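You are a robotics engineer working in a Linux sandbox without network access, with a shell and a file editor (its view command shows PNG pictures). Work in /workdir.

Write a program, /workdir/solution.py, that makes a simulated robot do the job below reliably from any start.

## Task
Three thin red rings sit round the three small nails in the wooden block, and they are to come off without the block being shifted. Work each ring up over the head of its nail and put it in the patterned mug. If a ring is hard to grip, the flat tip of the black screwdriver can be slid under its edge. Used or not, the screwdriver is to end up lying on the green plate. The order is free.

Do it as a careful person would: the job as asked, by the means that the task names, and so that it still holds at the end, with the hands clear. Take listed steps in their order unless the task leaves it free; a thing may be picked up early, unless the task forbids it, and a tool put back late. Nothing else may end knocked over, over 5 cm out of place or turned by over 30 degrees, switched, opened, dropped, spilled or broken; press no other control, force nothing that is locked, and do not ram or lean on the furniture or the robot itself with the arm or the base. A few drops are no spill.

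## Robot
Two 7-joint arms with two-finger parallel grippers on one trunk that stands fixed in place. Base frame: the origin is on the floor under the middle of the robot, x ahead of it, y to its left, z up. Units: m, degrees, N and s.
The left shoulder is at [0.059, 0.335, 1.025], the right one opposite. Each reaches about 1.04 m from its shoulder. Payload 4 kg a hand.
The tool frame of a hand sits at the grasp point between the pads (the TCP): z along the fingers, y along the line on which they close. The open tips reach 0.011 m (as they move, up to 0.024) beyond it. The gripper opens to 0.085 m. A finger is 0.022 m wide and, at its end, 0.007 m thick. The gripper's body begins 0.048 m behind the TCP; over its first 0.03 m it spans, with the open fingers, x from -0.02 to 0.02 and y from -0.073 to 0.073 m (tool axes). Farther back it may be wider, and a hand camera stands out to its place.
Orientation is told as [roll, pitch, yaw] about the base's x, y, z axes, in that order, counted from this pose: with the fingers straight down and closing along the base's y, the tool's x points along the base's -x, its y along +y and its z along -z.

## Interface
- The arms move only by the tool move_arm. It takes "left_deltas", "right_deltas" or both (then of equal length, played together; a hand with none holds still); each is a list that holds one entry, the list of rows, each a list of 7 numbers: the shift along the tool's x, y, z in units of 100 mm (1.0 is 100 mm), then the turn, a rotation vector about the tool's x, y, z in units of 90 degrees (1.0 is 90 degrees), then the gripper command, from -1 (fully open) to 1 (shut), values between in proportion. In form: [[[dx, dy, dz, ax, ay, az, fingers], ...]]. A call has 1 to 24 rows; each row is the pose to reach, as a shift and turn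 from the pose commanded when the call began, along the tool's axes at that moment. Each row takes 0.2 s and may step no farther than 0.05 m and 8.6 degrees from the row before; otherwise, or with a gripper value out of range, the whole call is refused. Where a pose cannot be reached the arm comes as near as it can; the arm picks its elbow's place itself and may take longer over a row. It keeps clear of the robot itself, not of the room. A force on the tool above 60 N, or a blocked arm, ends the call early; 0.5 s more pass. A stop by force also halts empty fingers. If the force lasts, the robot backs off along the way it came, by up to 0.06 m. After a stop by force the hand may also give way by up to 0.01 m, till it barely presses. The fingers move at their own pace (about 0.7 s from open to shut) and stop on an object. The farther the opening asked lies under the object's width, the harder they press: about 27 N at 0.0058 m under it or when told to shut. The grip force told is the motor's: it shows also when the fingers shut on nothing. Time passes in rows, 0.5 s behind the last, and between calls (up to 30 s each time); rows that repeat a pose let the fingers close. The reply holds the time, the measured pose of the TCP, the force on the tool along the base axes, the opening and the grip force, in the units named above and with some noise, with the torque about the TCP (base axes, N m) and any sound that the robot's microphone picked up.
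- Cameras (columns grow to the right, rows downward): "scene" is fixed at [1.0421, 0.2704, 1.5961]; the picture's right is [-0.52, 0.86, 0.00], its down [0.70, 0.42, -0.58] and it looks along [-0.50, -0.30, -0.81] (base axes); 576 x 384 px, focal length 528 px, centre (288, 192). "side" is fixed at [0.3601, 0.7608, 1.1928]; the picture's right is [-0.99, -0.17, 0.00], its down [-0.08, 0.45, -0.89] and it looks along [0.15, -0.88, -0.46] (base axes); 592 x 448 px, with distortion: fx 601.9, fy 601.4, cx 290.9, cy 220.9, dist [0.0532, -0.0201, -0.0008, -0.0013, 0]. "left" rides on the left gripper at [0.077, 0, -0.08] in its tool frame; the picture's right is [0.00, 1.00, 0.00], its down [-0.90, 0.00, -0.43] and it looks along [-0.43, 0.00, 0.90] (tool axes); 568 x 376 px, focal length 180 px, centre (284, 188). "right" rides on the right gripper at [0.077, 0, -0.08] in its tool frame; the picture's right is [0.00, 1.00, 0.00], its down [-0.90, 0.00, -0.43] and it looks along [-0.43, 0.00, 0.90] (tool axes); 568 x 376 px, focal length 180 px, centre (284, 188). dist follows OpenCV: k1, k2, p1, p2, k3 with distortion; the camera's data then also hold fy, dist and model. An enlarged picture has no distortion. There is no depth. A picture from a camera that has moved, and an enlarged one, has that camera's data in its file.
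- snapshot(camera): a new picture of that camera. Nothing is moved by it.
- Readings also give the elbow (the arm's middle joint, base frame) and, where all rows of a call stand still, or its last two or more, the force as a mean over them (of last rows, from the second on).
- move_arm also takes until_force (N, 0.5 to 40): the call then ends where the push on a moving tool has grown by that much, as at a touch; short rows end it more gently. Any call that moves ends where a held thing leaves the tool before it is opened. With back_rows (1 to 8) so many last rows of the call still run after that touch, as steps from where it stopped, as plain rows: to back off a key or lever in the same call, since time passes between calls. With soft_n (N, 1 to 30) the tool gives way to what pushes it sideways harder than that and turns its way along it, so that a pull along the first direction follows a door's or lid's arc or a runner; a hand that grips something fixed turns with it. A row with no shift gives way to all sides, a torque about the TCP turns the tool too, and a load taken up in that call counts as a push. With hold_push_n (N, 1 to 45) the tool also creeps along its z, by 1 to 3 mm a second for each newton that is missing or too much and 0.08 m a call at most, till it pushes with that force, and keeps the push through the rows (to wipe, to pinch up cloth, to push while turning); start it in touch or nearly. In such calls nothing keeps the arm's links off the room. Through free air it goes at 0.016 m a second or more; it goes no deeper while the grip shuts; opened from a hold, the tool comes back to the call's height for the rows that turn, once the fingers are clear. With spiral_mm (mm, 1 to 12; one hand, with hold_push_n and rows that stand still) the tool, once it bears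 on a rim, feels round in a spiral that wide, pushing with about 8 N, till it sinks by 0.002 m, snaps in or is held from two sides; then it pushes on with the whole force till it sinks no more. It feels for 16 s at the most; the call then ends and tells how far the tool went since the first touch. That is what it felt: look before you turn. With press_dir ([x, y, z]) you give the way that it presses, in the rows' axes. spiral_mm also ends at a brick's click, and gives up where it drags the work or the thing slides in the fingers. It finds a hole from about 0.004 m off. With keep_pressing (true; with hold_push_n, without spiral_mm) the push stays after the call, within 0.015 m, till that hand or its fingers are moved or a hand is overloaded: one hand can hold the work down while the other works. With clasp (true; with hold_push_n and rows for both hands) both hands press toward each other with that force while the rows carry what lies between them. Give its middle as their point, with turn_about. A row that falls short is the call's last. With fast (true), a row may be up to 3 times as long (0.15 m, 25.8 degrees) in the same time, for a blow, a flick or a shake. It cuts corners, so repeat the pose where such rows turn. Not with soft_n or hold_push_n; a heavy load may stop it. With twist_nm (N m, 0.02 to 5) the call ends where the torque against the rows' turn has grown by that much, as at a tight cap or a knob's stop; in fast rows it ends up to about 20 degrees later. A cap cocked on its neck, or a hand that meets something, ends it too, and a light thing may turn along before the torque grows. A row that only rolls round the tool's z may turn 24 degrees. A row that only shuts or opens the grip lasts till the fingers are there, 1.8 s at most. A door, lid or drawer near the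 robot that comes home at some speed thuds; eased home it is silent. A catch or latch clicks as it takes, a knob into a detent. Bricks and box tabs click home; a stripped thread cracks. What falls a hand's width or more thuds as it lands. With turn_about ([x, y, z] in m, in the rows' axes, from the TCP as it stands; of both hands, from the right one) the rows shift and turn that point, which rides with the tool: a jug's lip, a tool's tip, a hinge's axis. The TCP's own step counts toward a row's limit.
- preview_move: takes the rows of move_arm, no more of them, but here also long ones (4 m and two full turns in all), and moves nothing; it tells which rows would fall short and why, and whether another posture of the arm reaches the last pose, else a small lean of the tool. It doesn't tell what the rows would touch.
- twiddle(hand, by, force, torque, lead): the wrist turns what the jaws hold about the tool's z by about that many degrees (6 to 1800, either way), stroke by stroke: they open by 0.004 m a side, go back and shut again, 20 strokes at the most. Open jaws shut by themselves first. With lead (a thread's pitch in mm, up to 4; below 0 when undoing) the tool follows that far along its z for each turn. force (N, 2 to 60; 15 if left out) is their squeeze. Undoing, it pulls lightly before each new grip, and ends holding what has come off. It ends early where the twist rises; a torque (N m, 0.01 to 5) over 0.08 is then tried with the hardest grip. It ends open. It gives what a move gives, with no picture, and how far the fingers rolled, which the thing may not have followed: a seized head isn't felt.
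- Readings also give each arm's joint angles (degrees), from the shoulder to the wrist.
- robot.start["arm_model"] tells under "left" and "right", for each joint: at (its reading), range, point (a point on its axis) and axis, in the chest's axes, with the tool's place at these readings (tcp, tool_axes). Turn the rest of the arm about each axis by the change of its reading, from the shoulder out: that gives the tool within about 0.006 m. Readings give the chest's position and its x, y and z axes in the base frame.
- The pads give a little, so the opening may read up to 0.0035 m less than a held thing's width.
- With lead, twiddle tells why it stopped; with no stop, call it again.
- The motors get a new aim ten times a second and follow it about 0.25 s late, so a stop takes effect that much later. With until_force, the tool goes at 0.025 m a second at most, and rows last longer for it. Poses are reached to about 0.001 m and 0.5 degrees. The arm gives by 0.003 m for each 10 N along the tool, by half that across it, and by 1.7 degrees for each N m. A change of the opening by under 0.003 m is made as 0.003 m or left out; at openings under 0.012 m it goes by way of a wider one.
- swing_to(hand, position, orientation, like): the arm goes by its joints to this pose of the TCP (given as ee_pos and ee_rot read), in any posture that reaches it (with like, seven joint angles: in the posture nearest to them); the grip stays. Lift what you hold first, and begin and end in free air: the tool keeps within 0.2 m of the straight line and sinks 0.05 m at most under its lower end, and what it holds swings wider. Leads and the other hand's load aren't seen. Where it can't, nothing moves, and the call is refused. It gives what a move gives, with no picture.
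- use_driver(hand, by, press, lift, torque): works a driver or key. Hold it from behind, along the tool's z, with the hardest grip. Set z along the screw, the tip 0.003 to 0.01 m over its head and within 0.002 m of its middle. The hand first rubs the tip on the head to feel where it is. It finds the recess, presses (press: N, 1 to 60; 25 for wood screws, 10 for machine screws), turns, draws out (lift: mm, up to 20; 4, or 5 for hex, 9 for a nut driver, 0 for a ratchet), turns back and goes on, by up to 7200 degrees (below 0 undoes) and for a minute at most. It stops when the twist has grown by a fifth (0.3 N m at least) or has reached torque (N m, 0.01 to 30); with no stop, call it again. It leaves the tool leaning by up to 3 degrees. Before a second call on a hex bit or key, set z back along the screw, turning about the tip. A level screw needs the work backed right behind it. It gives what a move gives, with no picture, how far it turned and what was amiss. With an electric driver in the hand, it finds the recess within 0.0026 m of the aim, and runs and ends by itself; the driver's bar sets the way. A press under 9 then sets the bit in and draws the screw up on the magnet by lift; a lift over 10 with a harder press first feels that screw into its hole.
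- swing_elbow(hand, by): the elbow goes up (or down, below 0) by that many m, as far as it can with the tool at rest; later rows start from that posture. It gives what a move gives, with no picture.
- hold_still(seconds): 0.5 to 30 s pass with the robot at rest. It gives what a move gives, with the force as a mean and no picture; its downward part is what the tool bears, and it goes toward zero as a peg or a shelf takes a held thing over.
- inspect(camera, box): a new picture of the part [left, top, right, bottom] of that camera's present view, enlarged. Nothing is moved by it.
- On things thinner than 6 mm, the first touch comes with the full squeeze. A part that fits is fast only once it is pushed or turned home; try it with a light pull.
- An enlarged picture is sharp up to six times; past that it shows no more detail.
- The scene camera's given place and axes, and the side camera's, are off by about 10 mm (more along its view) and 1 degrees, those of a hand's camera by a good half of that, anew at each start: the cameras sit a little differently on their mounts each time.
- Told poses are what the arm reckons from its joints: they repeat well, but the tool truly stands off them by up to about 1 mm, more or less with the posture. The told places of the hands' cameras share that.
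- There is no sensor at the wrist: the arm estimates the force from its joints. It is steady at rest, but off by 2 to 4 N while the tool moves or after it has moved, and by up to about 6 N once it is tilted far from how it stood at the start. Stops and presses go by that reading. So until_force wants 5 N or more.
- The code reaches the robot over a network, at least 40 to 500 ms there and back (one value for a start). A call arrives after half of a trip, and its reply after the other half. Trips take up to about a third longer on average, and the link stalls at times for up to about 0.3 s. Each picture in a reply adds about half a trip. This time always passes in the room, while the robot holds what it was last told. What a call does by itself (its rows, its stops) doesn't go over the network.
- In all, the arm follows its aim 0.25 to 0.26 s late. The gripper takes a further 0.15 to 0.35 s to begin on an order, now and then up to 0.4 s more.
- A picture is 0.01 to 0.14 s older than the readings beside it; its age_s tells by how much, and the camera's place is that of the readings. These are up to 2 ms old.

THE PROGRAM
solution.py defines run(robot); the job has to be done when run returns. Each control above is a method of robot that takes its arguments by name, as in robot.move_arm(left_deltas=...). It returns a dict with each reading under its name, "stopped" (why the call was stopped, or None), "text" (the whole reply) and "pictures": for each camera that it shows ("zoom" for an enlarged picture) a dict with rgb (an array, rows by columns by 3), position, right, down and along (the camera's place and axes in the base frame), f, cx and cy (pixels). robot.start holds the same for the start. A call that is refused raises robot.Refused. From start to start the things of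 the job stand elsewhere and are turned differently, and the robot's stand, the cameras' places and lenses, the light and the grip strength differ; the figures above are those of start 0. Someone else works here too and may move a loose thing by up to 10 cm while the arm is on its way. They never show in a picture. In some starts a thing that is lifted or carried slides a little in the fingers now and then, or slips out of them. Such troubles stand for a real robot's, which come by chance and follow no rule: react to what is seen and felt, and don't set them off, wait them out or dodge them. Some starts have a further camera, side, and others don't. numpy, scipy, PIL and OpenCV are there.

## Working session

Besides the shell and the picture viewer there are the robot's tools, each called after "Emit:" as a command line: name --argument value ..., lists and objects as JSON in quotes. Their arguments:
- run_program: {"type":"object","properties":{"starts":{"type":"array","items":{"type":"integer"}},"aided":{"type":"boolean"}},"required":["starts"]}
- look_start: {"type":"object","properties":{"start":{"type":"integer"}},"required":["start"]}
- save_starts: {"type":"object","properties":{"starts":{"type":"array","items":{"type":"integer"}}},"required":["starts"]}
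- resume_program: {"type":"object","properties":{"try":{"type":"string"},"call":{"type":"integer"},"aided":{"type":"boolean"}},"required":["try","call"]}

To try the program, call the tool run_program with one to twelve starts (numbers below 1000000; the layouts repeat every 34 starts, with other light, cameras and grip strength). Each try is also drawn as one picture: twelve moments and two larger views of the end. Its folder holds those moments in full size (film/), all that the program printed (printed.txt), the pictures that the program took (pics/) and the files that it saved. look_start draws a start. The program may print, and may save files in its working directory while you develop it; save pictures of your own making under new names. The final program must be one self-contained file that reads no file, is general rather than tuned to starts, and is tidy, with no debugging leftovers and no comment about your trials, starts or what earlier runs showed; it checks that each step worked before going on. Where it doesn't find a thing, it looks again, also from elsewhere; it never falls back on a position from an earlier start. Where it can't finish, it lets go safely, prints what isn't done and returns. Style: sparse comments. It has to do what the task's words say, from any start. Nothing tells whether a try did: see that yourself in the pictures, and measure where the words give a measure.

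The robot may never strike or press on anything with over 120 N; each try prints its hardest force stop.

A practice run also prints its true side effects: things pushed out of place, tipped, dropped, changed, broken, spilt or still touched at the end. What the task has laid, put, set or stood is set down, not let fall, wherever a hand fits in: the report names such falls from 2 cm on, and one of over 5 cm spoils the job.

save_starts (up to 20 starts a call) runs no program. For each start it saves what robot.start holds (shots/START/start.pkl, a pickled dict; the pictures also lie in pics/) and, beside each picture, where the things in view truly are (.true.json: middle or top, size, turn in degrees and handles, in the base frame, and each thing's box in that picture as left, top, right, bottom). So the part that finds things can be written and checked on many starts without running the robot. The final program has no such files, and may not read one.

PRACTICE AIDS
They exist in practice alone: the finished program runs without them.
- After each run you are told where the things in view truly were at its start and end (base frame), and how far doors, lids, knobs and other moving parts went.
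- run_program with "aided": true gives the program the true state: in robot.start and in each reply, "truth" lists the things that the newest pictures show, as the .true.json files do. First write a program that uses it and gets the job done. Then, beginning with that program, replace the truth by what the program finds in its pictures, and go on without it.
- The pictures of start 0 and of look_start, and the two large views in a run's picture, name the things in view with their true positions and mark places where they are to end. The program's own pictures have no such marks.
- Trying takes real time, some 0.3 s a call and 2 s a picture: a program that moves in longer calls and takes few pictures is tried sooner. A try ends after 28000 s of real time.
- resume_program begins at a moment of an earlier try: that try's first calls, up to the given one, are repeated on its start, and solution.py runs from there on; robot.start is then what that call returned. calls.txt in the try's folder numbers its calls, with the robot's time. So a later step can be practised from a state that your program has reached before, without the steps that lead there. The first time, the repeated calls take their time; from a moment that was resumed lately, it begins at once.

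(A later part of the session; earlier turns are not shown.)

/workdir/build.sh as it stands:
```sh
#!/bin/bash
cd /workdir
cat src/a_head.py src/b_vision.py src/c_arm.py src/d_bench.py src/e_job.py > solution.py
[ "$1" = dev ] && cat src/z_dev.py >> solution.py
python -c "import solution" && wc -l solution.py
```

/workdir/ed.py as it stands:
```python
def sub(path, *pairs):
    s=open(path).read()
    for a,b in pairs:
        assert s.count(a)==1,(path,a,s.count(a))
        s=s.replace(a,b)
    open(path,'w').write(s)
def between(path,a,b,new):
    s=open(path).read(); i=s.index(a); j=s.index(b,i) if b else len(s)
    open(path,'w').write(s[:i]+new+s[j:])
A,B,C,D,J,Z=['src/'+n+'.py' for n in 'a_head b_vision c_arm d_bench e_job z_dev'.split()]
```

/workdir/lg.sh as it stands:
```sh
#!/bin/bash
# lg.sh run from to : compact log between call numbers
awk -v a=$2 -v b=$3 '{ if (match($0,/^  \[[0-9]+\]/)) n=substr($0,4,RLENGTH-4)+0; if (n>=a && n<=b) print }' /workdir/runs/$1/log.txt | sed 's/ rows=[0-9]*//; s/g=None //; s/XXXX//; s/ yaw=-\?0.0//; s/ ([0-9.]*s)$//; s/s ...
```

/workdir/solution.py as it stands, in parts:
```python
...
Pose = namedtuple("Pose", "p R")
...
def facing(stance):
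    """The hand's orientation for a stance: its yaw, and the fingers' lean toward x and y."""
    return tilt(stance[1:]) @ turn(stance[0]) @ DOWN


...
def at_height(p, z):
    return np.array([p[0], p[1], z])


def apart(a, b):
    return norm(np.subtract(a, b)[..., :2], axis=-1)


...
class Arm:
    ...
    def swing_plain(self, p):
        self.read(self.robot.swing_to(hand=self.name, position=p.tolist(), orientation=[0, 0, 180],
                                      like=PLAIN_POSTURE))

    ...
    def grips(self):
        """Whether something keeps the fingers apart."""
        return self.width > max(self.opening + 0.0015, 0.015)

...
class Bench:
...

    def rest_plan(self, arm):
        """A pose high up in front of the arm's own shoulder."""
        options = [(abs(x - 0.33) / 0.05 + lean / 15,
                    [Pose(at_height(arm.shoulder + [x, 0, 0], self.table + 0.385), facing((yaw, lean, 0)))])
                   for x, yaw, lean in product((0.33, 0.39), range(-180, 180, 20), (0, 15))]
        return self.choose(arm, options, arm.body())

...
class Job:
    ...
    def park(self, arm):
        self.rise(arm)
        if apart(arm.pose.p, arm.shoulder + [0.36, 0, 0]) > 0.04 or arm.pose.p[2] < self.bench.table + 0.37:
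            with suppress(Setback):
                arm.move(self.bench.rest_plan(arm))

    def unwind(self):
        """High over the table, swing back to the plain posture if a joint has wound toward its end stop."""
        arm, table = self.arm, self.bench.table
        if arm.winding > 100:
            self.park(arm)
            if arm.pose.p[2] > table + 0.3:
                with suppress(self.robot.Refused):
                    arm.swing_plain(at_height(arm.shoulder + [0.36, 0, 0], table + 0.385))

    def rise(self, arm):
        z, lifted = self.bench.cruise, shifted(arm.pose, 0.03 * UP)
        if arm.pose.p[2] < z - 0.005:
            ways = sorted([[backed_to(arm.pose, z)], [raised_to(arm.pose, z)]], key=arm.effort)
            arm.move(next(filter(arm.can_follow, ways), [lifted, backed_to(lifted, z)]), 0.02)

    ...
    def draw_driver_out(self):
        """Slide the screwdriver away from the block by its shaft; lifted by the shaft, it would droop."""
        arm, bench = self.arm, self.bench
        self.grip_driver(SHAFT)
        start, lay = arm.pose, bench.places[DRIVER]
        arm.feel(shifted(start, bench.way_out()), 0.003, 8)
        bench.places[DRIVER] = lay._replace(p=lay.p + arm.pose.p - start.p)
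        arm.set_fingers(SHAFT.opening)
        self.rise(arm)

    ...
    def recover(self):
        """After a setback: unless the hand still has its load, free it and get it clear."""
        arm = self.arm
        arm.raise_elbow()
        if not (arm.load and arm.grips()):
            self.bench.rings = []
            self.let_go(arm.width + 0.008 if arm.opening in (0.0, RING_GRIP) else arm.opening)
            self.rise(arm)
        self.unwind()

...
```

```bash
cd /workdir; ./lg.sh 048_start27 100 105 200 | sed 's/ F=\[[^]]*\]//; s/, /,/g'; ./lg.sh 048_start4 78 80 120;  ./build.sh dev; cat exp/rig.py >> solution.py; python -c "import solution"
```

```text
  [100] find_plate s=0.02 -> [ 0.7889 -0.06    0.6802] gr=-1.4 sup=1.00 ERR [ 0.9 -1. ]
  rest_plan: [ 0.3913 -0.3353  1.0432] stance [-160.    0.    0.]
  [102] t=98.7 r p=[0.3905,-0.3347,1.0433] r=[-0.1,0.4,-160.3] w=0.0459 f=0.1 j7=21.6 E=[0.088,-0.333,1.4451] J=[5.1,3.7,6.9,103.3,-0.8,72.7]
Swung [7.6,8.3,8.4,98.1,-1.3,73.7,1.0] None
  [103] t=105.1 swing_to  p=[0.4234,0.3265,1.0426] r=[0.0,-0.1,-179.9] j7=1.0 E=[0.122,0.327,1.4409] J=[7.6,8.3,8.4,98.1,-1.3,73.7] None time: 105.1
calibrate []
  vantage: [0.4958 0.1261 0.9282] stance [160.   0.   0.]
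  [105] t=108.1 l p=[0.4958,0.1264,0.9297] r=[0.0,-0.1,160.0] w=0.0852 f=0.0 j7=-6.9 E=[0.2541,0.257,1.3911] J=[22.2,29.6,-4.1,89.5,2.3,61.2]
  vantage: [0.4903 0.1601 0.864 ] stance [160.   0. -16.]
  [78] t=112.4 r p=[0.3593, -0.4291, 0.8248] r=[0.2, 0.0, -170.2] F=[-0.2, -0.7, -0.8] w=0.0244 f=13.7 j7=7.8 E=[0.201, 
  mug_plan: [ 0.7007 -0.4919  0.7767] stance [-50.   0.   0.]
  [80] t=117.3 r p=[0.7074, -0.5015, 0.8232] r=[-0.1, 0.3, -50.6] F=[-1.3, -0.4, 0.7] w=0.0196 f=0.1 j7=126.7 E=[0.399, 
Setback: the right arm stopped:  18 : the held thing left the tool; the commanded pose is now the measured one.
recover []
1410 solution.py
```

Emit:
run_program --starts '[61,43,44,63,64,49]' --aided true

```text
start 61: the program ran to its end; ended at 357 s after 246 calls; force stops 0; side effects: none; picture: runs/049_start61/film.png
truly, at the start (base frame, m): hose washer middle [0.481, 0.17, 0.749], turned -135.0 degrees; mug middle [0.522, 0.356, 0.698], turned 68.0 degrees; hose washer middle [0.537, 0.113, 0.749], turned -135.0 degrees; hose washer middle [0.594, 0.057, 0.749], turned -90.0 degrees; flat screwdriver middle [0.457, -0.001, 0.673], turned -44.0 degrees; plate middle [0.788, -0.059, 0.669], turned 126.0 degrees; third nail middle [0.594, 0.057, 0.761], slid to 0.0 (shut 0.0, open 0.022); first nail middle [0.481, 0.17, 0.761], slid to 0.0 (shut 0.0, open 0.022); second nail middle [0.537, 0.113, 0.761], slid to 0.0 (shut 0.0, open 0.022); kettle lid middle [0.798, 0.451, 0.873], turned to -0.0 degrees (shut 0.0, open 82.0); blocking with nails middle [0.537, 0.113, 0.702], turned -135.0 degrees; kettle switch middle [0.689, 0.445, 0.696], turned to 0.0 degrees (shut 0.0, open 14.0); kettle middle [0.786, 0.426, 0.772], turned -115.0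 degrees
truly, at the end (base frame, m): hose washer middle [0.515, 0.342, 0.666], turned -148.0 degrees; mug middle [0.522, 0.357, 0.698], turned 67.0 degrees; hose washer middle [0.516, 0.344, 0.669], turned -120.0 degrees; hose washer middle [0.516, 0.344, 0.673], turned -69.0 degrees; flat screwdriver middle [0.794, -0.063, 0.688], turned -16.0 degrees; plate middle [0.789, -0.059, 0.669], turned 126.0 degrees; first nail middle [0.481, 0.17, 0.761], slid to -0.0 (shut 0.0, open 0.022); second nail middle [0.537, 0.113, 0.761], slid to -0.0 (shut 0.0, open 0.022); blocking with nails middle [0.537, 0.113, 0.702], turned -135.0 degrees; third nail middle [0.594, 0.057, 0.761], slid to 0.0 (shut 0.0, open 0.022)
truly, parts that move: third nail slides from 0 (shut) to 22 (open) mm: 0 at the start, 0 to 0 on the way, 0 at the end; first nail slides from 0 (shut) to 22 (open) mm: 0 at the start, 0 to 0 on the way, -0 at the end; second nail slides from 0 (shut) to 22 (open) mm: 0 at the start, 0 to 0 on the way, -0 at the end; kettle lid turns from 0 (shut) to 82 (open) degrees: -0 at the start, -0 to -0 on the way, -0 at the end; kettle switch turns from 0 (shut) to 14 (open) degrees: 0 at the start, 0 to 0 on the way, 0 at the end; microwave time dial turns from 0 (shut) to 330 (open) degrees: -0 at the start, -0 to -0 on the way, -0 at the end
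[56] MOVED t=69.0 flat screwdriver [0.457, -0.001, 0.673] -44.0 -> [0.486, 0.065, 0.673] -44.0
[63] Rig done: gap 0.013 grip 0.028
[103] MOVED t=137.4 flat screwdriver [0.487, 0.066, 0.674] -43.0 -> [0.467, 0.046, 0.674] -43.0

start 43: the program ran to its end; ended at 372 s after 292 calls; force stops 0; side effects: none; picture: runs/049_start43/film.png
truly, at the start (base frame, m): hose washer middle [0.445, 0.134, 0.749], turned -135.0 degrees; mug middle [0.52, 0.228, 0.698], turned 15.0 degrees; hose washer middle [0.502, 0.078, 0.749], turned -135.0 degrees; hose washer middle [0.559, 0.021, 0.749], turned -90.0 degrees; flat screwdriver middle [0.354, 0.018, 0.673], turned 141.0 degrees; plate middle [0.736, -0.134, 0.669], turned -138.0 degrees; first nail middle [0.445, 0.134, 0.761], slid to 0.0 (shut 0.0, open 0.022); second nail middle [0.502, 0.078, 0.761], slid to 0.0 (shut 0.0, open 0.022); kettle lid middle [0.763, 0.416, 0.873], turned to -0.0 degrees (shut 0.0, open 82.0); third nail middle [0.559, 0.021, 0.761], slid to 0.0 (shut 0.0, open 0.022); blocking with nails middle [0.502, 0.078, 0.702], turned -135.0 degrees; kettle switch middle [0.653, 0.41, 0.696], turned to 0.0 degrees (shut 0.0, open 14.0); kettle middle [0.751, 0.391, 0.772], turned -115.0 degrees
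truly, at the end (base frame, m): hose washer middle [0.505, 0.226, 0.666], turned -122.0 degrees; mug middle [0.519, 0.228, 0.698], turned 15.0 degrees; hose washer middle [0.504, 0.223, 0.669], turned -112.0 degrees; hose washer middle [0.505, 0.224, 0.673], turned -71.0 degrees; flat screwdriver middle [0.739, -0.128, 0.688], turned 60.0 degrees; plate middle [0.736, -0.133, 0.669], turned -138.0 degrees; first nail middle [0.445, 0.134, 0.761], slid to -0.0 (shut 0.0, open 0.022); second nail middle [0.502, 0.078, 0.761], slid to 0.0 (shut 0.0, open 0.022); kettle lid middle [0.763, 0.416, 0.873], turned to -0.0 degrees (shut 0.0, open 82.0); blocking with nails middle [0.502, 0.078, 0.702], turned -135.0 degrees; kettle switch middle [0.653, 0.41, 0.696], turned to 0.0 degrees (shut 0.0, open 14.0)
truly, parts that move: first nail slides from 0 (shut) to 22 (open) mm: 0 at the start, 0 to 0 on the way, -0 at the end; second nail slides from 0 (shut) to 22 (open) mm: 0 at the start, 0 to 0 on the way, 0 at the end; kettle lid turns from 0 (shut) to 82 (open) degrees: -0 at the start, -0 to -0 on the way, -0 at the end; third nail slides from 0 (shut) to 22 (open) mm: 0 at the start, 0 to 0 on the way, 0 at the end; kettle switch turns from 0 (shut) to 14 (open) degrees: 0 at the start, 0 to 0 on the way, 0 at the end; microwave time dial turns from 0 (shut) to 330 (open) degrees: -0 at the start, -0 to -0 on the way, -0 at the end
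[37] MOVED t=48.3 flat screwdriver [0.354, 0.019, 0.673] 142.0 -> [0.444, 0.024, 0.673] 142.0
[44] Rig done: gap 0.009 grip 0.029
[54] Swung [4.8, 7.6, 6.6, 99.1, -0.9, 73.3, 1.8] None
[88] MOVED t=121.3 flat screwdriver [0.445, 0.024, 0.673] 143.0 -> [0.424, 0.003, 0.673] 143.0
[100] MOVED t=137.4 flat screwdriver [0.424, 0.003, 0.673] 143.0 -> [0.4, 0.051, 0.673] 141.0
[105] Setback: the handle is not between the fingers.
[147] MOVED t=193.7 flat screwdriver [0.405, 0.059, 0.673] 139.0 -> [0.391, 0.045, 0.674] 138.0

start 44: the program ran to its end; ended at 299 s after 257 calls; force stops 0; side effects: none; picture: runs/049_start44/film.png
truly, at the start (base frame, m): hose washer middle [0.481, 0.099, 0.749], turned -135.0 degrees; mug middle [0.507, 0.262, 0.698], turned -177.0 degrees; hose washer middle [0.537, 0.043, 0.749], turned -135.0 degrees; hose washer middle [0.594, -0.014, 0.749], turned -90.0 degrees; flat screwdriver middle [0.484, -0.098, 0.673], turned 139.0 degrees; plate middle [0.718, -0.263, 0.669], turned 45.0 degrees; first nail middle [0.481, 0.099, 0.761], slid to 0.0 (shut 0.0, open 0.022); second nail middle [0.537, 0.043, 0.761], slid to 0.0 (shut 0.0, open 0.022); third nail middle [0.594, -0.014, 0.761], slid to 0.0 (shut 0.0, open 0.022); blocking with nails middle [0.537, 0.043, 0.702], turned -135.0 degrees; kettle lid middle [0.799, 0.381, 0.873], turned to -0.0 degrees (shut 0.0, open 82.0); kettle switch middle [0.689, 0.375, 0.696], turned to 0.0 degrees (shut 0.0, open 14.0); kettle middle [0.786, 0.356, 0.772], turned -115.0 degrees; plywood board middle [0.764, 0.127, 0.649], turned -135.0 degrees
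truly, at the end (base frame, m): hose washer middle [0.522, 0.263, 0.666], turned -177.0 degrees; mug middle [0.507, 0.262, 0.698], turned -177.0 degrees; hose washer middle [0.522, 0.262, 0.669], turned -109.0 degrees; hose washer middle [0.524, 0.263, 0.673], turned -67.0 degrees; flat screwdriver middle [0.717, -0.267, 0.688], turned -106.0 degrees; plate middle [0.72, -0.264, 0.669], turned 43.0 degrees; first nail middle [0.481, 0.099, 0.761], slid to -0.0 (shut 0.0, open 0.022); second nail middle [0.537, 0.043, 0.761], slid to -0.0 (shut 0.0, open 0.022); kettle lid middle [0.798, 0.381, 0.873], turned to -0.0 degrees (shut 0.0, open 82.0)
truly, parts that move: first nail slides from 0 (shut) to 22 (open) mm: 0 at the start, 0 to 0 on the way, -0 at the end; second nail slides from 0 (shut) to 22 (open) mm: 0 at the start, 0 to 0 on the way, -0 at the end; third nail slides from 0 (shut) to 22 (open) mm: 0 at the start, 0 to 0 on the way, 0 at the end; kettle lid turns from 0 (shut) to 82 (open) degrees: -0 at the start, -0 to -0 on the way, -0 at the end; kettle switch turns from 0 (shut) to 14 (open) degrees: 0 at the start, 0 to 0 on the way, 0 at the end; microwave time dial turns from 0 (shut) to 330 (open) degrees: -0 at the start, -0 to -0 on the way, -0 at the end
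[37] MOVED t=50.6 flat screwdriver [0.485, -0.097, 0.673] 140.0 -> [0.468, -0.01, 0.673] 140.0
[38] MOVED t=51.6 flat screwdriver [0.468, -0.01, 0.673] 140.0 -> [0.465, -0.003, 0.673] 140.0
[54] Rig done: gap 0.014 grip 0.032
[114] MOVED t=121.6 flat screwdriver [0.465, -0.003, 0.673] 141.0 -> [0.449, -0.018, 0.673] 141.0

start 63: the program ran to its end; ended at 264 s after 238 calls; force stops 0; side effects: none; picture: runs/049_start63/film.png
truly, at the start (base frame, m): hose washer middle [0.481, 0.028, 0.749], turned -135.0 degrees; mug middle [0.538, 0.239, 0.698], turned -25.0 degrees; hose washer middle [0.537, -0.028, 0.749], turned -135.0 degrees; hose washer middle [0.594, -0.085, 0.749], turned -90.0 degrees; flat screwdriver middle [0.509, -0.155, 0.673], turned -45.0 degrees; plate middle [0.764, -0.212, 0.669], turned -135.0 degrees; first nail middle [0.481, 0.028, 0.761], slid to 0.0 (shut 0.0, open 0.022); second nail middle [0.537, -0.028, 0.761], slid to 0.0 (shut 0.0, open 0.022); third nail middle [0.594, -0.085, 0.761], slid to 0.0 (shut 0.0, open 0.022); blocking with nails middle [0.537, -0.028, 0.702], turned -135.0 degrees; kettle lid middle [0.799, 0.31, 0.873], turned to -0.0 degrees (shut 0.0, open 82.0); kettle switch middle [0.689, 0.304, 0.696], turned to 0.0 degrees (shut 0.0, open 14.0); kettle middle [0.786, 0.285, 0.772], turned -115.0 degrees; plywood board middle [0.764, 0.057, 0.649], turned -135.0 degrees; kettle base middle [0.8, 0.313, 0.669], turned -115.0 degrees
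truly, at the end (base frame, m): hose washer middle [0.524, 0.246, 0.666], turned -158.0 degrees; mug middle [0.538, 0.239, 0.698], turned -26.0 degrees; hose washer middle [0.522, 0.247, 0.669], turned -104.0 degrees; hose washer middle [0.522, 0.247, 0.673], turned -64.0 degrees; flat screwdriver middle [0.779, -0.217, 0.687], turned -16.0 degrees; plate middle [0.764, -0.213, 0.669], turned -135.0 degrees; first nail middle [0.481, 0.029, 0.761], slid to 0.0 (shut 0.0, open 0.022); third nail middle [0.594, -0.084, 0.761], slid to 0.0 (shut 0.0, open 0.022); second nail middle [0.537, -0.028, 0.761], slid to -0.0 (shut 0.0, open 0.022); kettle lid middle [0.799, 0.31, 0.873], turned to -0.0 degrees (shut 0.0, open 82.0)
truly, parts that move: first nail slides from 0 (shut) to 22 (open) mm: 0 at the start, 0 to 0 on the way, 0 at the end; second nail slides from 0 (shut) to 22 (open) mm: 0 at the start, 0 to 0 on the way, -0 at the end; third nail slides from 0 (shut) to 22 (open) mm: 0 at the start, 0 to 0 on the way, 0 at the end; kettle lid turns from 0 (shut) to 82 (open) degrees: -0 at the start, -0 to -0 on the way, -0 at the end; kettle switch turns from 0 (shut) to 14 (open) degrees: 0 at the start, 0 to 0 on the way, 0 at the end; microwave time dial turns from 0 (shut) to 330 (open) degrees: -0 at the start, -0 to -0 on the way, -0 at the end
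[34] MOVED t=40.0 flat screwdriver [0.509, -0.155, 0.673] -45.0 -> [0.446, -0.114, 0.673] -45.0
[38] Rig: the shaft is not between the fingers
[42] Rig: the right arm has no clear way
[44] Rig: the right arm has no clear way
[49] Rig done: gap 0.061 grip 0.077

start 64: the program ran to its end; ended at 333 s after 256 calls; force stops 0; side effects: none; picture: runs/049_start64/film.png
truly, at the start (base frame, m): hose washer middle [0.481, 0.17, 0.749], turned -135.0 degrees; mug middle [0.68, 0.126, 0.698], turned -46.0 degrees; hose washer middle [0.537, 0.113, 0.749], turned -135.0 degrees; hose washer middle [0.594, 0.057, 0.749], turned -90.0 degrees; flat screwdriver middle [0.458, 0.017, 0.673], turned 143.0 degrees; plate middle [0.791, -0.133, 0.669], turned 136.0 degrees; first nail middle [0.481, 0.17, 0.761], slid to 0.0 (shut 0.0, open 0.022); second nail middle [0.537, 0.113, 0.761], slid to 0.0 (shut 0.0, open 0.022); third nail middle [0.594, 0.057, 0.761], slid to 0.0 (shut 0.0, open 0.022); blocking with nails middle [0.537, 0.113, 0.702], turned -135.0 degrees; kettle lid middle [0.798, 0.451, 0.873], turned to -0.0 degrees (shut 0.0, open 82.0); kettle switch middle [0.689, 0.445, 0.696], turned to 0.0 degrees (shut 0.0, open 14.0)
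truly, at the end (base frame, m): hose washer middle [0.67, 0.137, 0.673], turned -125.0 degrees; mug middle [0.68, 0.126, 0.698], turned -46.0 degrees; hose washer middle [0.669, 0.138, 0.669], turned -124.0 degrees; hose washer middle [0.669, 0.138, 0.666], turned -99.0 degrees; flat screwdriver middle [0.793, -0.117, 0.687], turned 74.0 degrees; plate middle [0.791, -0.134, 0.669], turned 136.0 degrees; first nail middle [0.481, 0.17, 0.761], slid to -0.0 (shut 0.0, open 0.022); second nail middle [0.537, 0.113, 0.761], slid to -0.0 (shut 0.0, open 0.022); blocking with nails middle [0.537, 0.113, 0.702], turned -135.0 degrees; third nail middle [0.594, 0.057, 0.761], slid to 0.0 (shut 0.0, open 0.022)
truly, parts that move: first nail slides from 0 (shut) to 22 (open) mm: 0 at the start, 0 to 0 on the way, -0 at the end; second nail slides from 0 (shut) to 22 (open) mm: 0 at the start, 0 to 0 on the way, -0 at the end; third nail slides from 0 (shut) to 22 (open) mm: 0 at the start, 0 to 0 on the way, 0 at the end; kettle lid turns from 0 (shut) to 82 (open) degrees: -0 at the start, -0 to -0 on the way, -0 at the end; kettle switch turns from 0 (shut) to 14 (open) degrees: 0 at the start, 0 to 0 on the way, 0 at the end; microwave time dial turns from 0 (shut) to 330 (open) degrees: -0 at the start, -0 to -0 on the way, -0 at the end
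[31] MOVED t=36.8 flat screwdriver [0.458, 0.017, 0.673] 143.0 -> [0.521, -0.043, 0.673] 144.0
[33] MOVED t=40.2 flat screwdriver [0.521, -0.043, 0.673] 144.0 -> [0.524, -0.038, 0.673] 145.0
[35] Rig: the shaft is not between the fingers
[61] MOVED t=79.3 flat screwdriver [0.525, -0.038, 0.673] 145.0 -> [0.489, 0.04, 0.673] 145.0
[68] Rig done: gap 0.011 grip 0.032
[107] MOVED t=139.0 flat screwdriver [0.489, 0.039, 0.673] 146.0 -> [0.472, 0.022, 0.673] 146.0
[136] MOVED t=179.3 flat screwdriver [0.798, -0.118, 0.689] 74.0 -> [0.793, -0.117, 0.687] 74.0

start 49: the program ran to its end; ended at 368 s after 254 calls; force stops 0; side effects: none; picture: runs/049_start49/film.png
truly, at the start (base frame, m): hose washer middle [0.516, 0.134, 0.749], turned -135.0 degrees; mug middle [0.769, 0.148, 0.698], turned 64.0 degrees; hose washer middle [0.573, 0.078, 0.749], turned -135.0 degrees; hose washer middle [0.629, 0.021, 0.749], turned -90.0 degrees; flat screwdriver middle [0.609, -0.132, 0.673], turned -44.0 degrees; plate middle [0.822, -0.13, 0.669], turned -45.0 degrees; first nail middle [0.516, 0.134, 0.761], slid to 0.0 (shut 0.0, open 0.022); second nail middle [0.573, 0.078, 0.761], slid to 0.0 (shut 0.0, open 0.022); blocking with nails middle [0.573, 0.078, 0.702], turned -135.0 degrees; third nail middle [0.629, 0.021, 0.761], slid to 0.0 (shut 0.0, open 0.022); kettle lid middle [0.834, 0.416, 0.873], turned to -0.0 degrees (shut 0.0, open 82.0); kettle switch middle [0.724, 0.41, 0.696], turned to 0.0 degrees (shut 0.0, open 14.0); kettle middle [0.822, 0.391, 0.772], turned -115.0 degrees
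truly, at the end (base frame, m): hose washer middle [0.762, 0.133, 0.673], turned -127.0 degrees; mug middle [0.769, 0.148, 0.698], turned 64.0 degrees; hose washer middle [0.766, 0.135, 0.669], turned -112.0 degrees; hose washer middle [0.761, 0.129, 0.666], turned -90.0 degrees; flat screwdriver middle [0.826, -0.135, 0.688], turned -43.0 degrees; plate middle [0.821, -0.13, 0.669], turned -45.0 degrees; first nail middle [0.516, 0.135, 0.761], slid to 0.0 (shut 0.0, open 0.022); second nail middle [0.573, 0.078, 0.761], slid to 0.0 (shut 0.0, open 0.022)
truly, parts that move: first nail slides from 0 (shut) to 22 (open) mm: 0 at the start, 0 to 0 on the way, 0 at the end; second nail slides from 0 (shut) to 22 (open) mm: 0 at the start, 0 to 0 on the way, 0 at the end; third nail slides from 0 (shut) to 22 (open) mm: 0 at the start, 0 to 0 on the way, 0 at the end; kettle lid turns from 0 (shut) to 82 (open) degrees: -0 at the start, -0 to -0 on the way, -0 at the end; kettle switch turns from 0 (shut) to 14 (open) degrees: 0 at the start, 0 to 0 on the way, 0 at the end; microwave time dial turns from 0 (shut) to 330 (open) degrees: -0 at the start, -0 to -0 on the way, -0 at the end
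[37] MOVED t=57.5 flat screwdriver [0.609, -0.132, 0.673] -44.0 -> [0.591, -0.042, 0.673] -44.0
[45] Rig done: gap 0.011 grip 0.026
[111] MOVED t=147.4 flat screwdriver [0.59, -0.039, 0.673] -45.0 -> [0.569, -0.06, 0.673] -45.0
```

```bash
cd /workdir; python - <<'E'
from ed import *
sub(D,
('''    def rest_plan(self, arm):
        """A pose high up in front of the arm's own shoulder."""
        options = [(abs(x - 0.33) / 0.05 + lean / 15,
                    [Pose(at_height(arm.shoulder + [x, 0, 0], self.table + 0.385), facing((yaw, lean, 0)))])
                   for x, yaw, lean in product((0.33, 0.39), range(-180, 180, 20), (0, 15))]
''','''    def rest(self, arm):
        """A place high up in front of the arm's own shoulder."""
        return at_height(arm.shoulder + [0.36, 0, 0], self.table + 0.385)

    def rest_plan(self, arm):
        options = [(x / 0.05 + lean / 15, [Pose(self.rest(arm) + [x, 0, 0], facing((yaw, lean, 0)))])
                   for x, yaw, lean in product((-0.03, 0.03), range(-180, 180, 20), (0, 15))]
'''))
sub(J,
('''        if apart(arm.pose.p, arm.shoulder + [0.36, 0, 0]) > 0.04 or arm.pose.p[2] < self.bench.table + 0.37:
''','''        rest = self.bench.rest(arm)
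        if apart(arm.pose.p, rest) > 0.04 or arm.pose.p[2] < rest[2] - 0.015:
'''),
('''        arm, table = self.arm, self.bench.table
        if arm.winding > 100:
            self.park(arm)
            if arm.pose.p[2] > table + 0.3:
                with suppress(self.robot.Refused):
                    arm.swing_plain(at_height(arm.shoulder + [0.36, 0, 0], table + 0.385))
''','''        arm, rest = self.arm, self.bench.rest(self.arm)
        if arm.winding > 100:
            self.park(arm)
            if arm.pose.p[2] > rest[2] - 0.08:
                with suppress(self.robot.Refused):
                    arm.swing_plain(rest)
'''),
('''        """Slide the screwdriver away from the block by its shaft; lifted by the shaft, it would droop."""''',
 '''        """Take the screwdriver by its shaft and slide it over the table, away from the block."""'''))
E
./build.sh; diff exp/final_v2.py solution.py; awk 'length>118' solution.py; python -m pyflakes solution.py 2>&1 | head; cp solution.py exp/final_v3.py
```

```text
1306 solution.py
23,24c23,24
< # The screwdriver's origin is the place where it is gripped; its x runs toward the tip.
< HANDLE_R, DRIVER_MIDDLE, DRIVER_TIP = 0.0158, 0.06, 0.167
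---
> # The screwdriver's origin is in the thick of its handle; its x runs toward the tip.
> HANDLE_R, SHAFT_R, DRIVER_MIDDLE, DRIVER_TIP = 0.0158, 0.003, 0.06, 0.167
30c30,31
< DRIVER_OPEN, DRIVER_OFFSET, DRIVER_REST = 0.046, 0.048, 0.029
---
> DRIVER_OPEN, DRIVER_ROOM, DRIVER_OFFSET, DRIVER_REST = 0.046, 0.055, 0.048, 0.029
> PLAIN_POSTURE = [0, 5, 0, 105, 0, 70, 0]
37a39,42
> Hold = namedtuple("Hold", "name x radius opening floor widths")
> 
> HANDLE = Hold("handle", 0.0, HANDLE_R, DRIVER_OPEN, 0.0035, (0.026, 0.039))
> SHAFT = Hold("shaft", 0.077, SHAFT_R, 0.018, 0.001, (0.002, 0.009))
530c535,536
<         self.bend, self.roll = reply[f"{self.name}_joint angles"][5:]
---
>         joints = reply[f"{self.name}_joint angles"]
>         self.winding, self.bend, self.roll = np.abs(joints[:5:2]).max(), joints[5], joints[6]
644a651,654
>     def swing_plain(self, p):
>         self.read(self.robot.swing_to(hand=self.name, position=p.tolist(), orientation=[0, 0, 180],
>                                       like=PLAIN_POSTURE))
> 
791a802,805
>     def rest(self, arm):
>         """A place high up in front of the arm's own shoulder."""
>         return at_height(arm.shoulder + [0.36, 0, 0], self.table + 0.385)
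> 
793,796c807,808
<         """A pose high up in front of the arm's own shoulder."""
<         options = [(abs(x - 0.33) / 0.05 + lean / 15,
<                     [Pose(at_height(arm.shoulder + [x, 0, 0], self.table + 0.385), facing((yaw, lean, 0)))])
<                    for x, yaw, lean in product((0.33, 0.39), range(-180, 180, 20), (0, 15))]
---
>         options = [(x / 0.05 + lean / 15, [Pose(self.rest(arm) + [x, 0, 0], facing((yaw, lean, 0)))])
>                    for x, yaw, lean in product((-0.03, 0.03), range(-180, 180, 20), (0, 15))]
828,830c840,843
<     def driver_plan(self, arm):
<         """Poses over the handle and astride it, the fingertips as deep as the table allows."""
<         (grip, level), fingers, options = self.frame(DRIVER), hand_points(DRIVER_OPEN), []
---
>     def driver_plan(self, arm, hold):
>         """Poses over the screwdriver and astride it, the fingertips as deep as the table allows."""
>         (origin, level), fingers, options = self.frame(DRIVER), hand_points(hold.opening), []
>         grip = origin + hold.x * level[:, 0]
833,834c846,847
<             pose = backed_to(Pose(grip, R), grip[2] - HANDLE_R + 0.0035 - (fingers @ R[2]).min())
<             depth = tip_reach(2 * HANDLE_R) - norm(pose.p - grip)
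---
>             pose = backed_to(Pose(grip, R), grip[2] - HANDLE_R + hold.floor - (fingers @ R[2]).min())
>             depth = tip_reach(2 * hold.radius) - norm(pose.p - grip)
838c851,857
<         return self.choose(arm, options, fingers, at_driver=True)
---
>         return self.choose(arm, options, fingers, at_driver=hold is HANDLE)
> 
>     def way_out(self):
>         """The level shift that leaves room for the fingers between the block and the screwdriver's handle."""
>         grip = self.spot(DRIVER)
>         way = max(spokes(24), key=lambda way: self.off_block(grip + 0.01 * way))
>         return way * max(DRIVER_ROOM - self.off_block(grip), 0)
897a917
>         self.unwind()
903c923,924
<         if apart(arm.pose.p, arm.shoulder + [0.36, 0, 0]) > 0.04 or arm.pose.p[2] < self.bench.table + 0.37:
---
>         rest = self.bench.rest(arm)
>         if apart(arm.pose.p, rest) > 0.04 or arm.pose.p[2] < rest[2] - 0.015:
906a928,936
>     def unwind(self):
>         """High over the table, swing back to the plain posture if a joint has wound toward its end stop."""
>         arm, rest = self.arm, self.bench.rest(self.arm)
>         if arm.winding > 100:
>             self.park(arm)
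>             if arm.pose.p[2] > rest[2] - 0.08:
>                 with suppress(self.robot.Refused):
>                     arm.swing_plain(rest)
> 
1046c1076
<     def pick_driver(self):
---
>     def grip_driver(self, hold):
1048,1051c1078
<         if not self.sight(MUG) and not bench.places[MUG].support:
<             with suppress(Setback):
<                 self.locate(MUG)
<         arm.set_fingers(DRIVER_OPEN)
---
>         arm.set_fingers(hold.opening)
1057c1084
<         hover, grasp = self.close_in(lambda: bench.driver_plan(arm), look)
---
>         hover, grasp = self.close_in(lambda: bench.driver_plan(arm, hold), look)
1060c1087
<             raise Setback("the fingers met something on the way to the handle")
---
>             raise Setback(f"the fingers met something on the way to the {hold.name}")
1064,1065c1091,1115
<         if not 0.026 < arm.width < 0.039:
<             raise Setback("the handle is not between the fingers")
---
>         if not hold.widths[0] < arm.width < hold.widths[1]:
>             raise Setback(f"the {hold.name} is not between the fingers")
> 
>     def draw_driver_out(self):
>         """Take the screwdriver by its shaft and slide it over the table, away from the block."""
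>         arm, bench = self.arm, self.bench
>         self.grip_driver(SHAFT)
>         start, lay = arm.pose, bench.places[DRIVER]
>         arm.feel(shifted(start, bench.way_out()), 0.003, 8)
>         bench.places[DRIVER] = lay._replace(p=lay.p + arm.pose.p - start.p)
>         arm.set_fingers(SHAFT.opening)
>         self.rise(arm)
> 
>     def pick_driver(self):
>         arm, bench = self.arm, self.bench
>         if not self.sight(MUG) and not bench.places[MUG].support:
>             with suppress(Setback):
>                 self.locate(MUG)
>         try:
>             self.grip_driver(HANDLE)
>         except NoWay:
>             if norm(bench.way_out()) < 0.008:
>                 raise
>             self.draw_driver_out()
>             self.grip_driver(HANDLE)
1067c1117
<         self.confirm(DRIVER, driver_slide(arm.look(), grip, heading(R[:, 0])) < 0.018)
---
>         self.confirm(DRIVER, driver_slide(arm.look(), grip, heading(R[:, 0])) < 0.028)
1210c1260
<             self.let_go(arm.width + 0.008 if arm.opening <= RING_GRIP else arm.opening)
---
>             self.let_go(arm.width + 0.008 if arm.opening in (0.0, RING_GRIP) else arm.opening)
1211a1262
>         self.unwind()
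python3.13: No module named pyflakes
```

```bash
cd /workdir; python - <<'E'
from ed import *
sub(J,('''        if not (arm.load and arm.grips()):
            self.bench.rings = []
''','''        if arm.load and arm.grips():
            self.unwind()
        else:
            self.bench.rings = []
'''),('''            self.rise(arm)
        self.unwind()
''','''            self.rise(arm)
'''))
E
./build.sh; cp solution.py exp/final_v3.py; grep -n -A12 "def recover" solution.py
```

```text
1307 solution.py
1254:    def recover(self):
1255-        """After a setback: unless the hand still has its load, free it and get it clear."""
1256-        arm = self.arm
1257-        arm.raise_elbow()
1258-        if arm.load and arm.grips():
1259-            self.unwind()
1260-        else:
1261-            self.bench.rings = []
1262-            self.let_go(arm.width + 0.008 if arm.opening in (0.0, RING_GRIP) else arm.opening)
1263-            self.rise(arm)
1264-
1265-    def set_down(self):
1266-        """Lower whatever is still in the hand until it rests, and leave it."""
```

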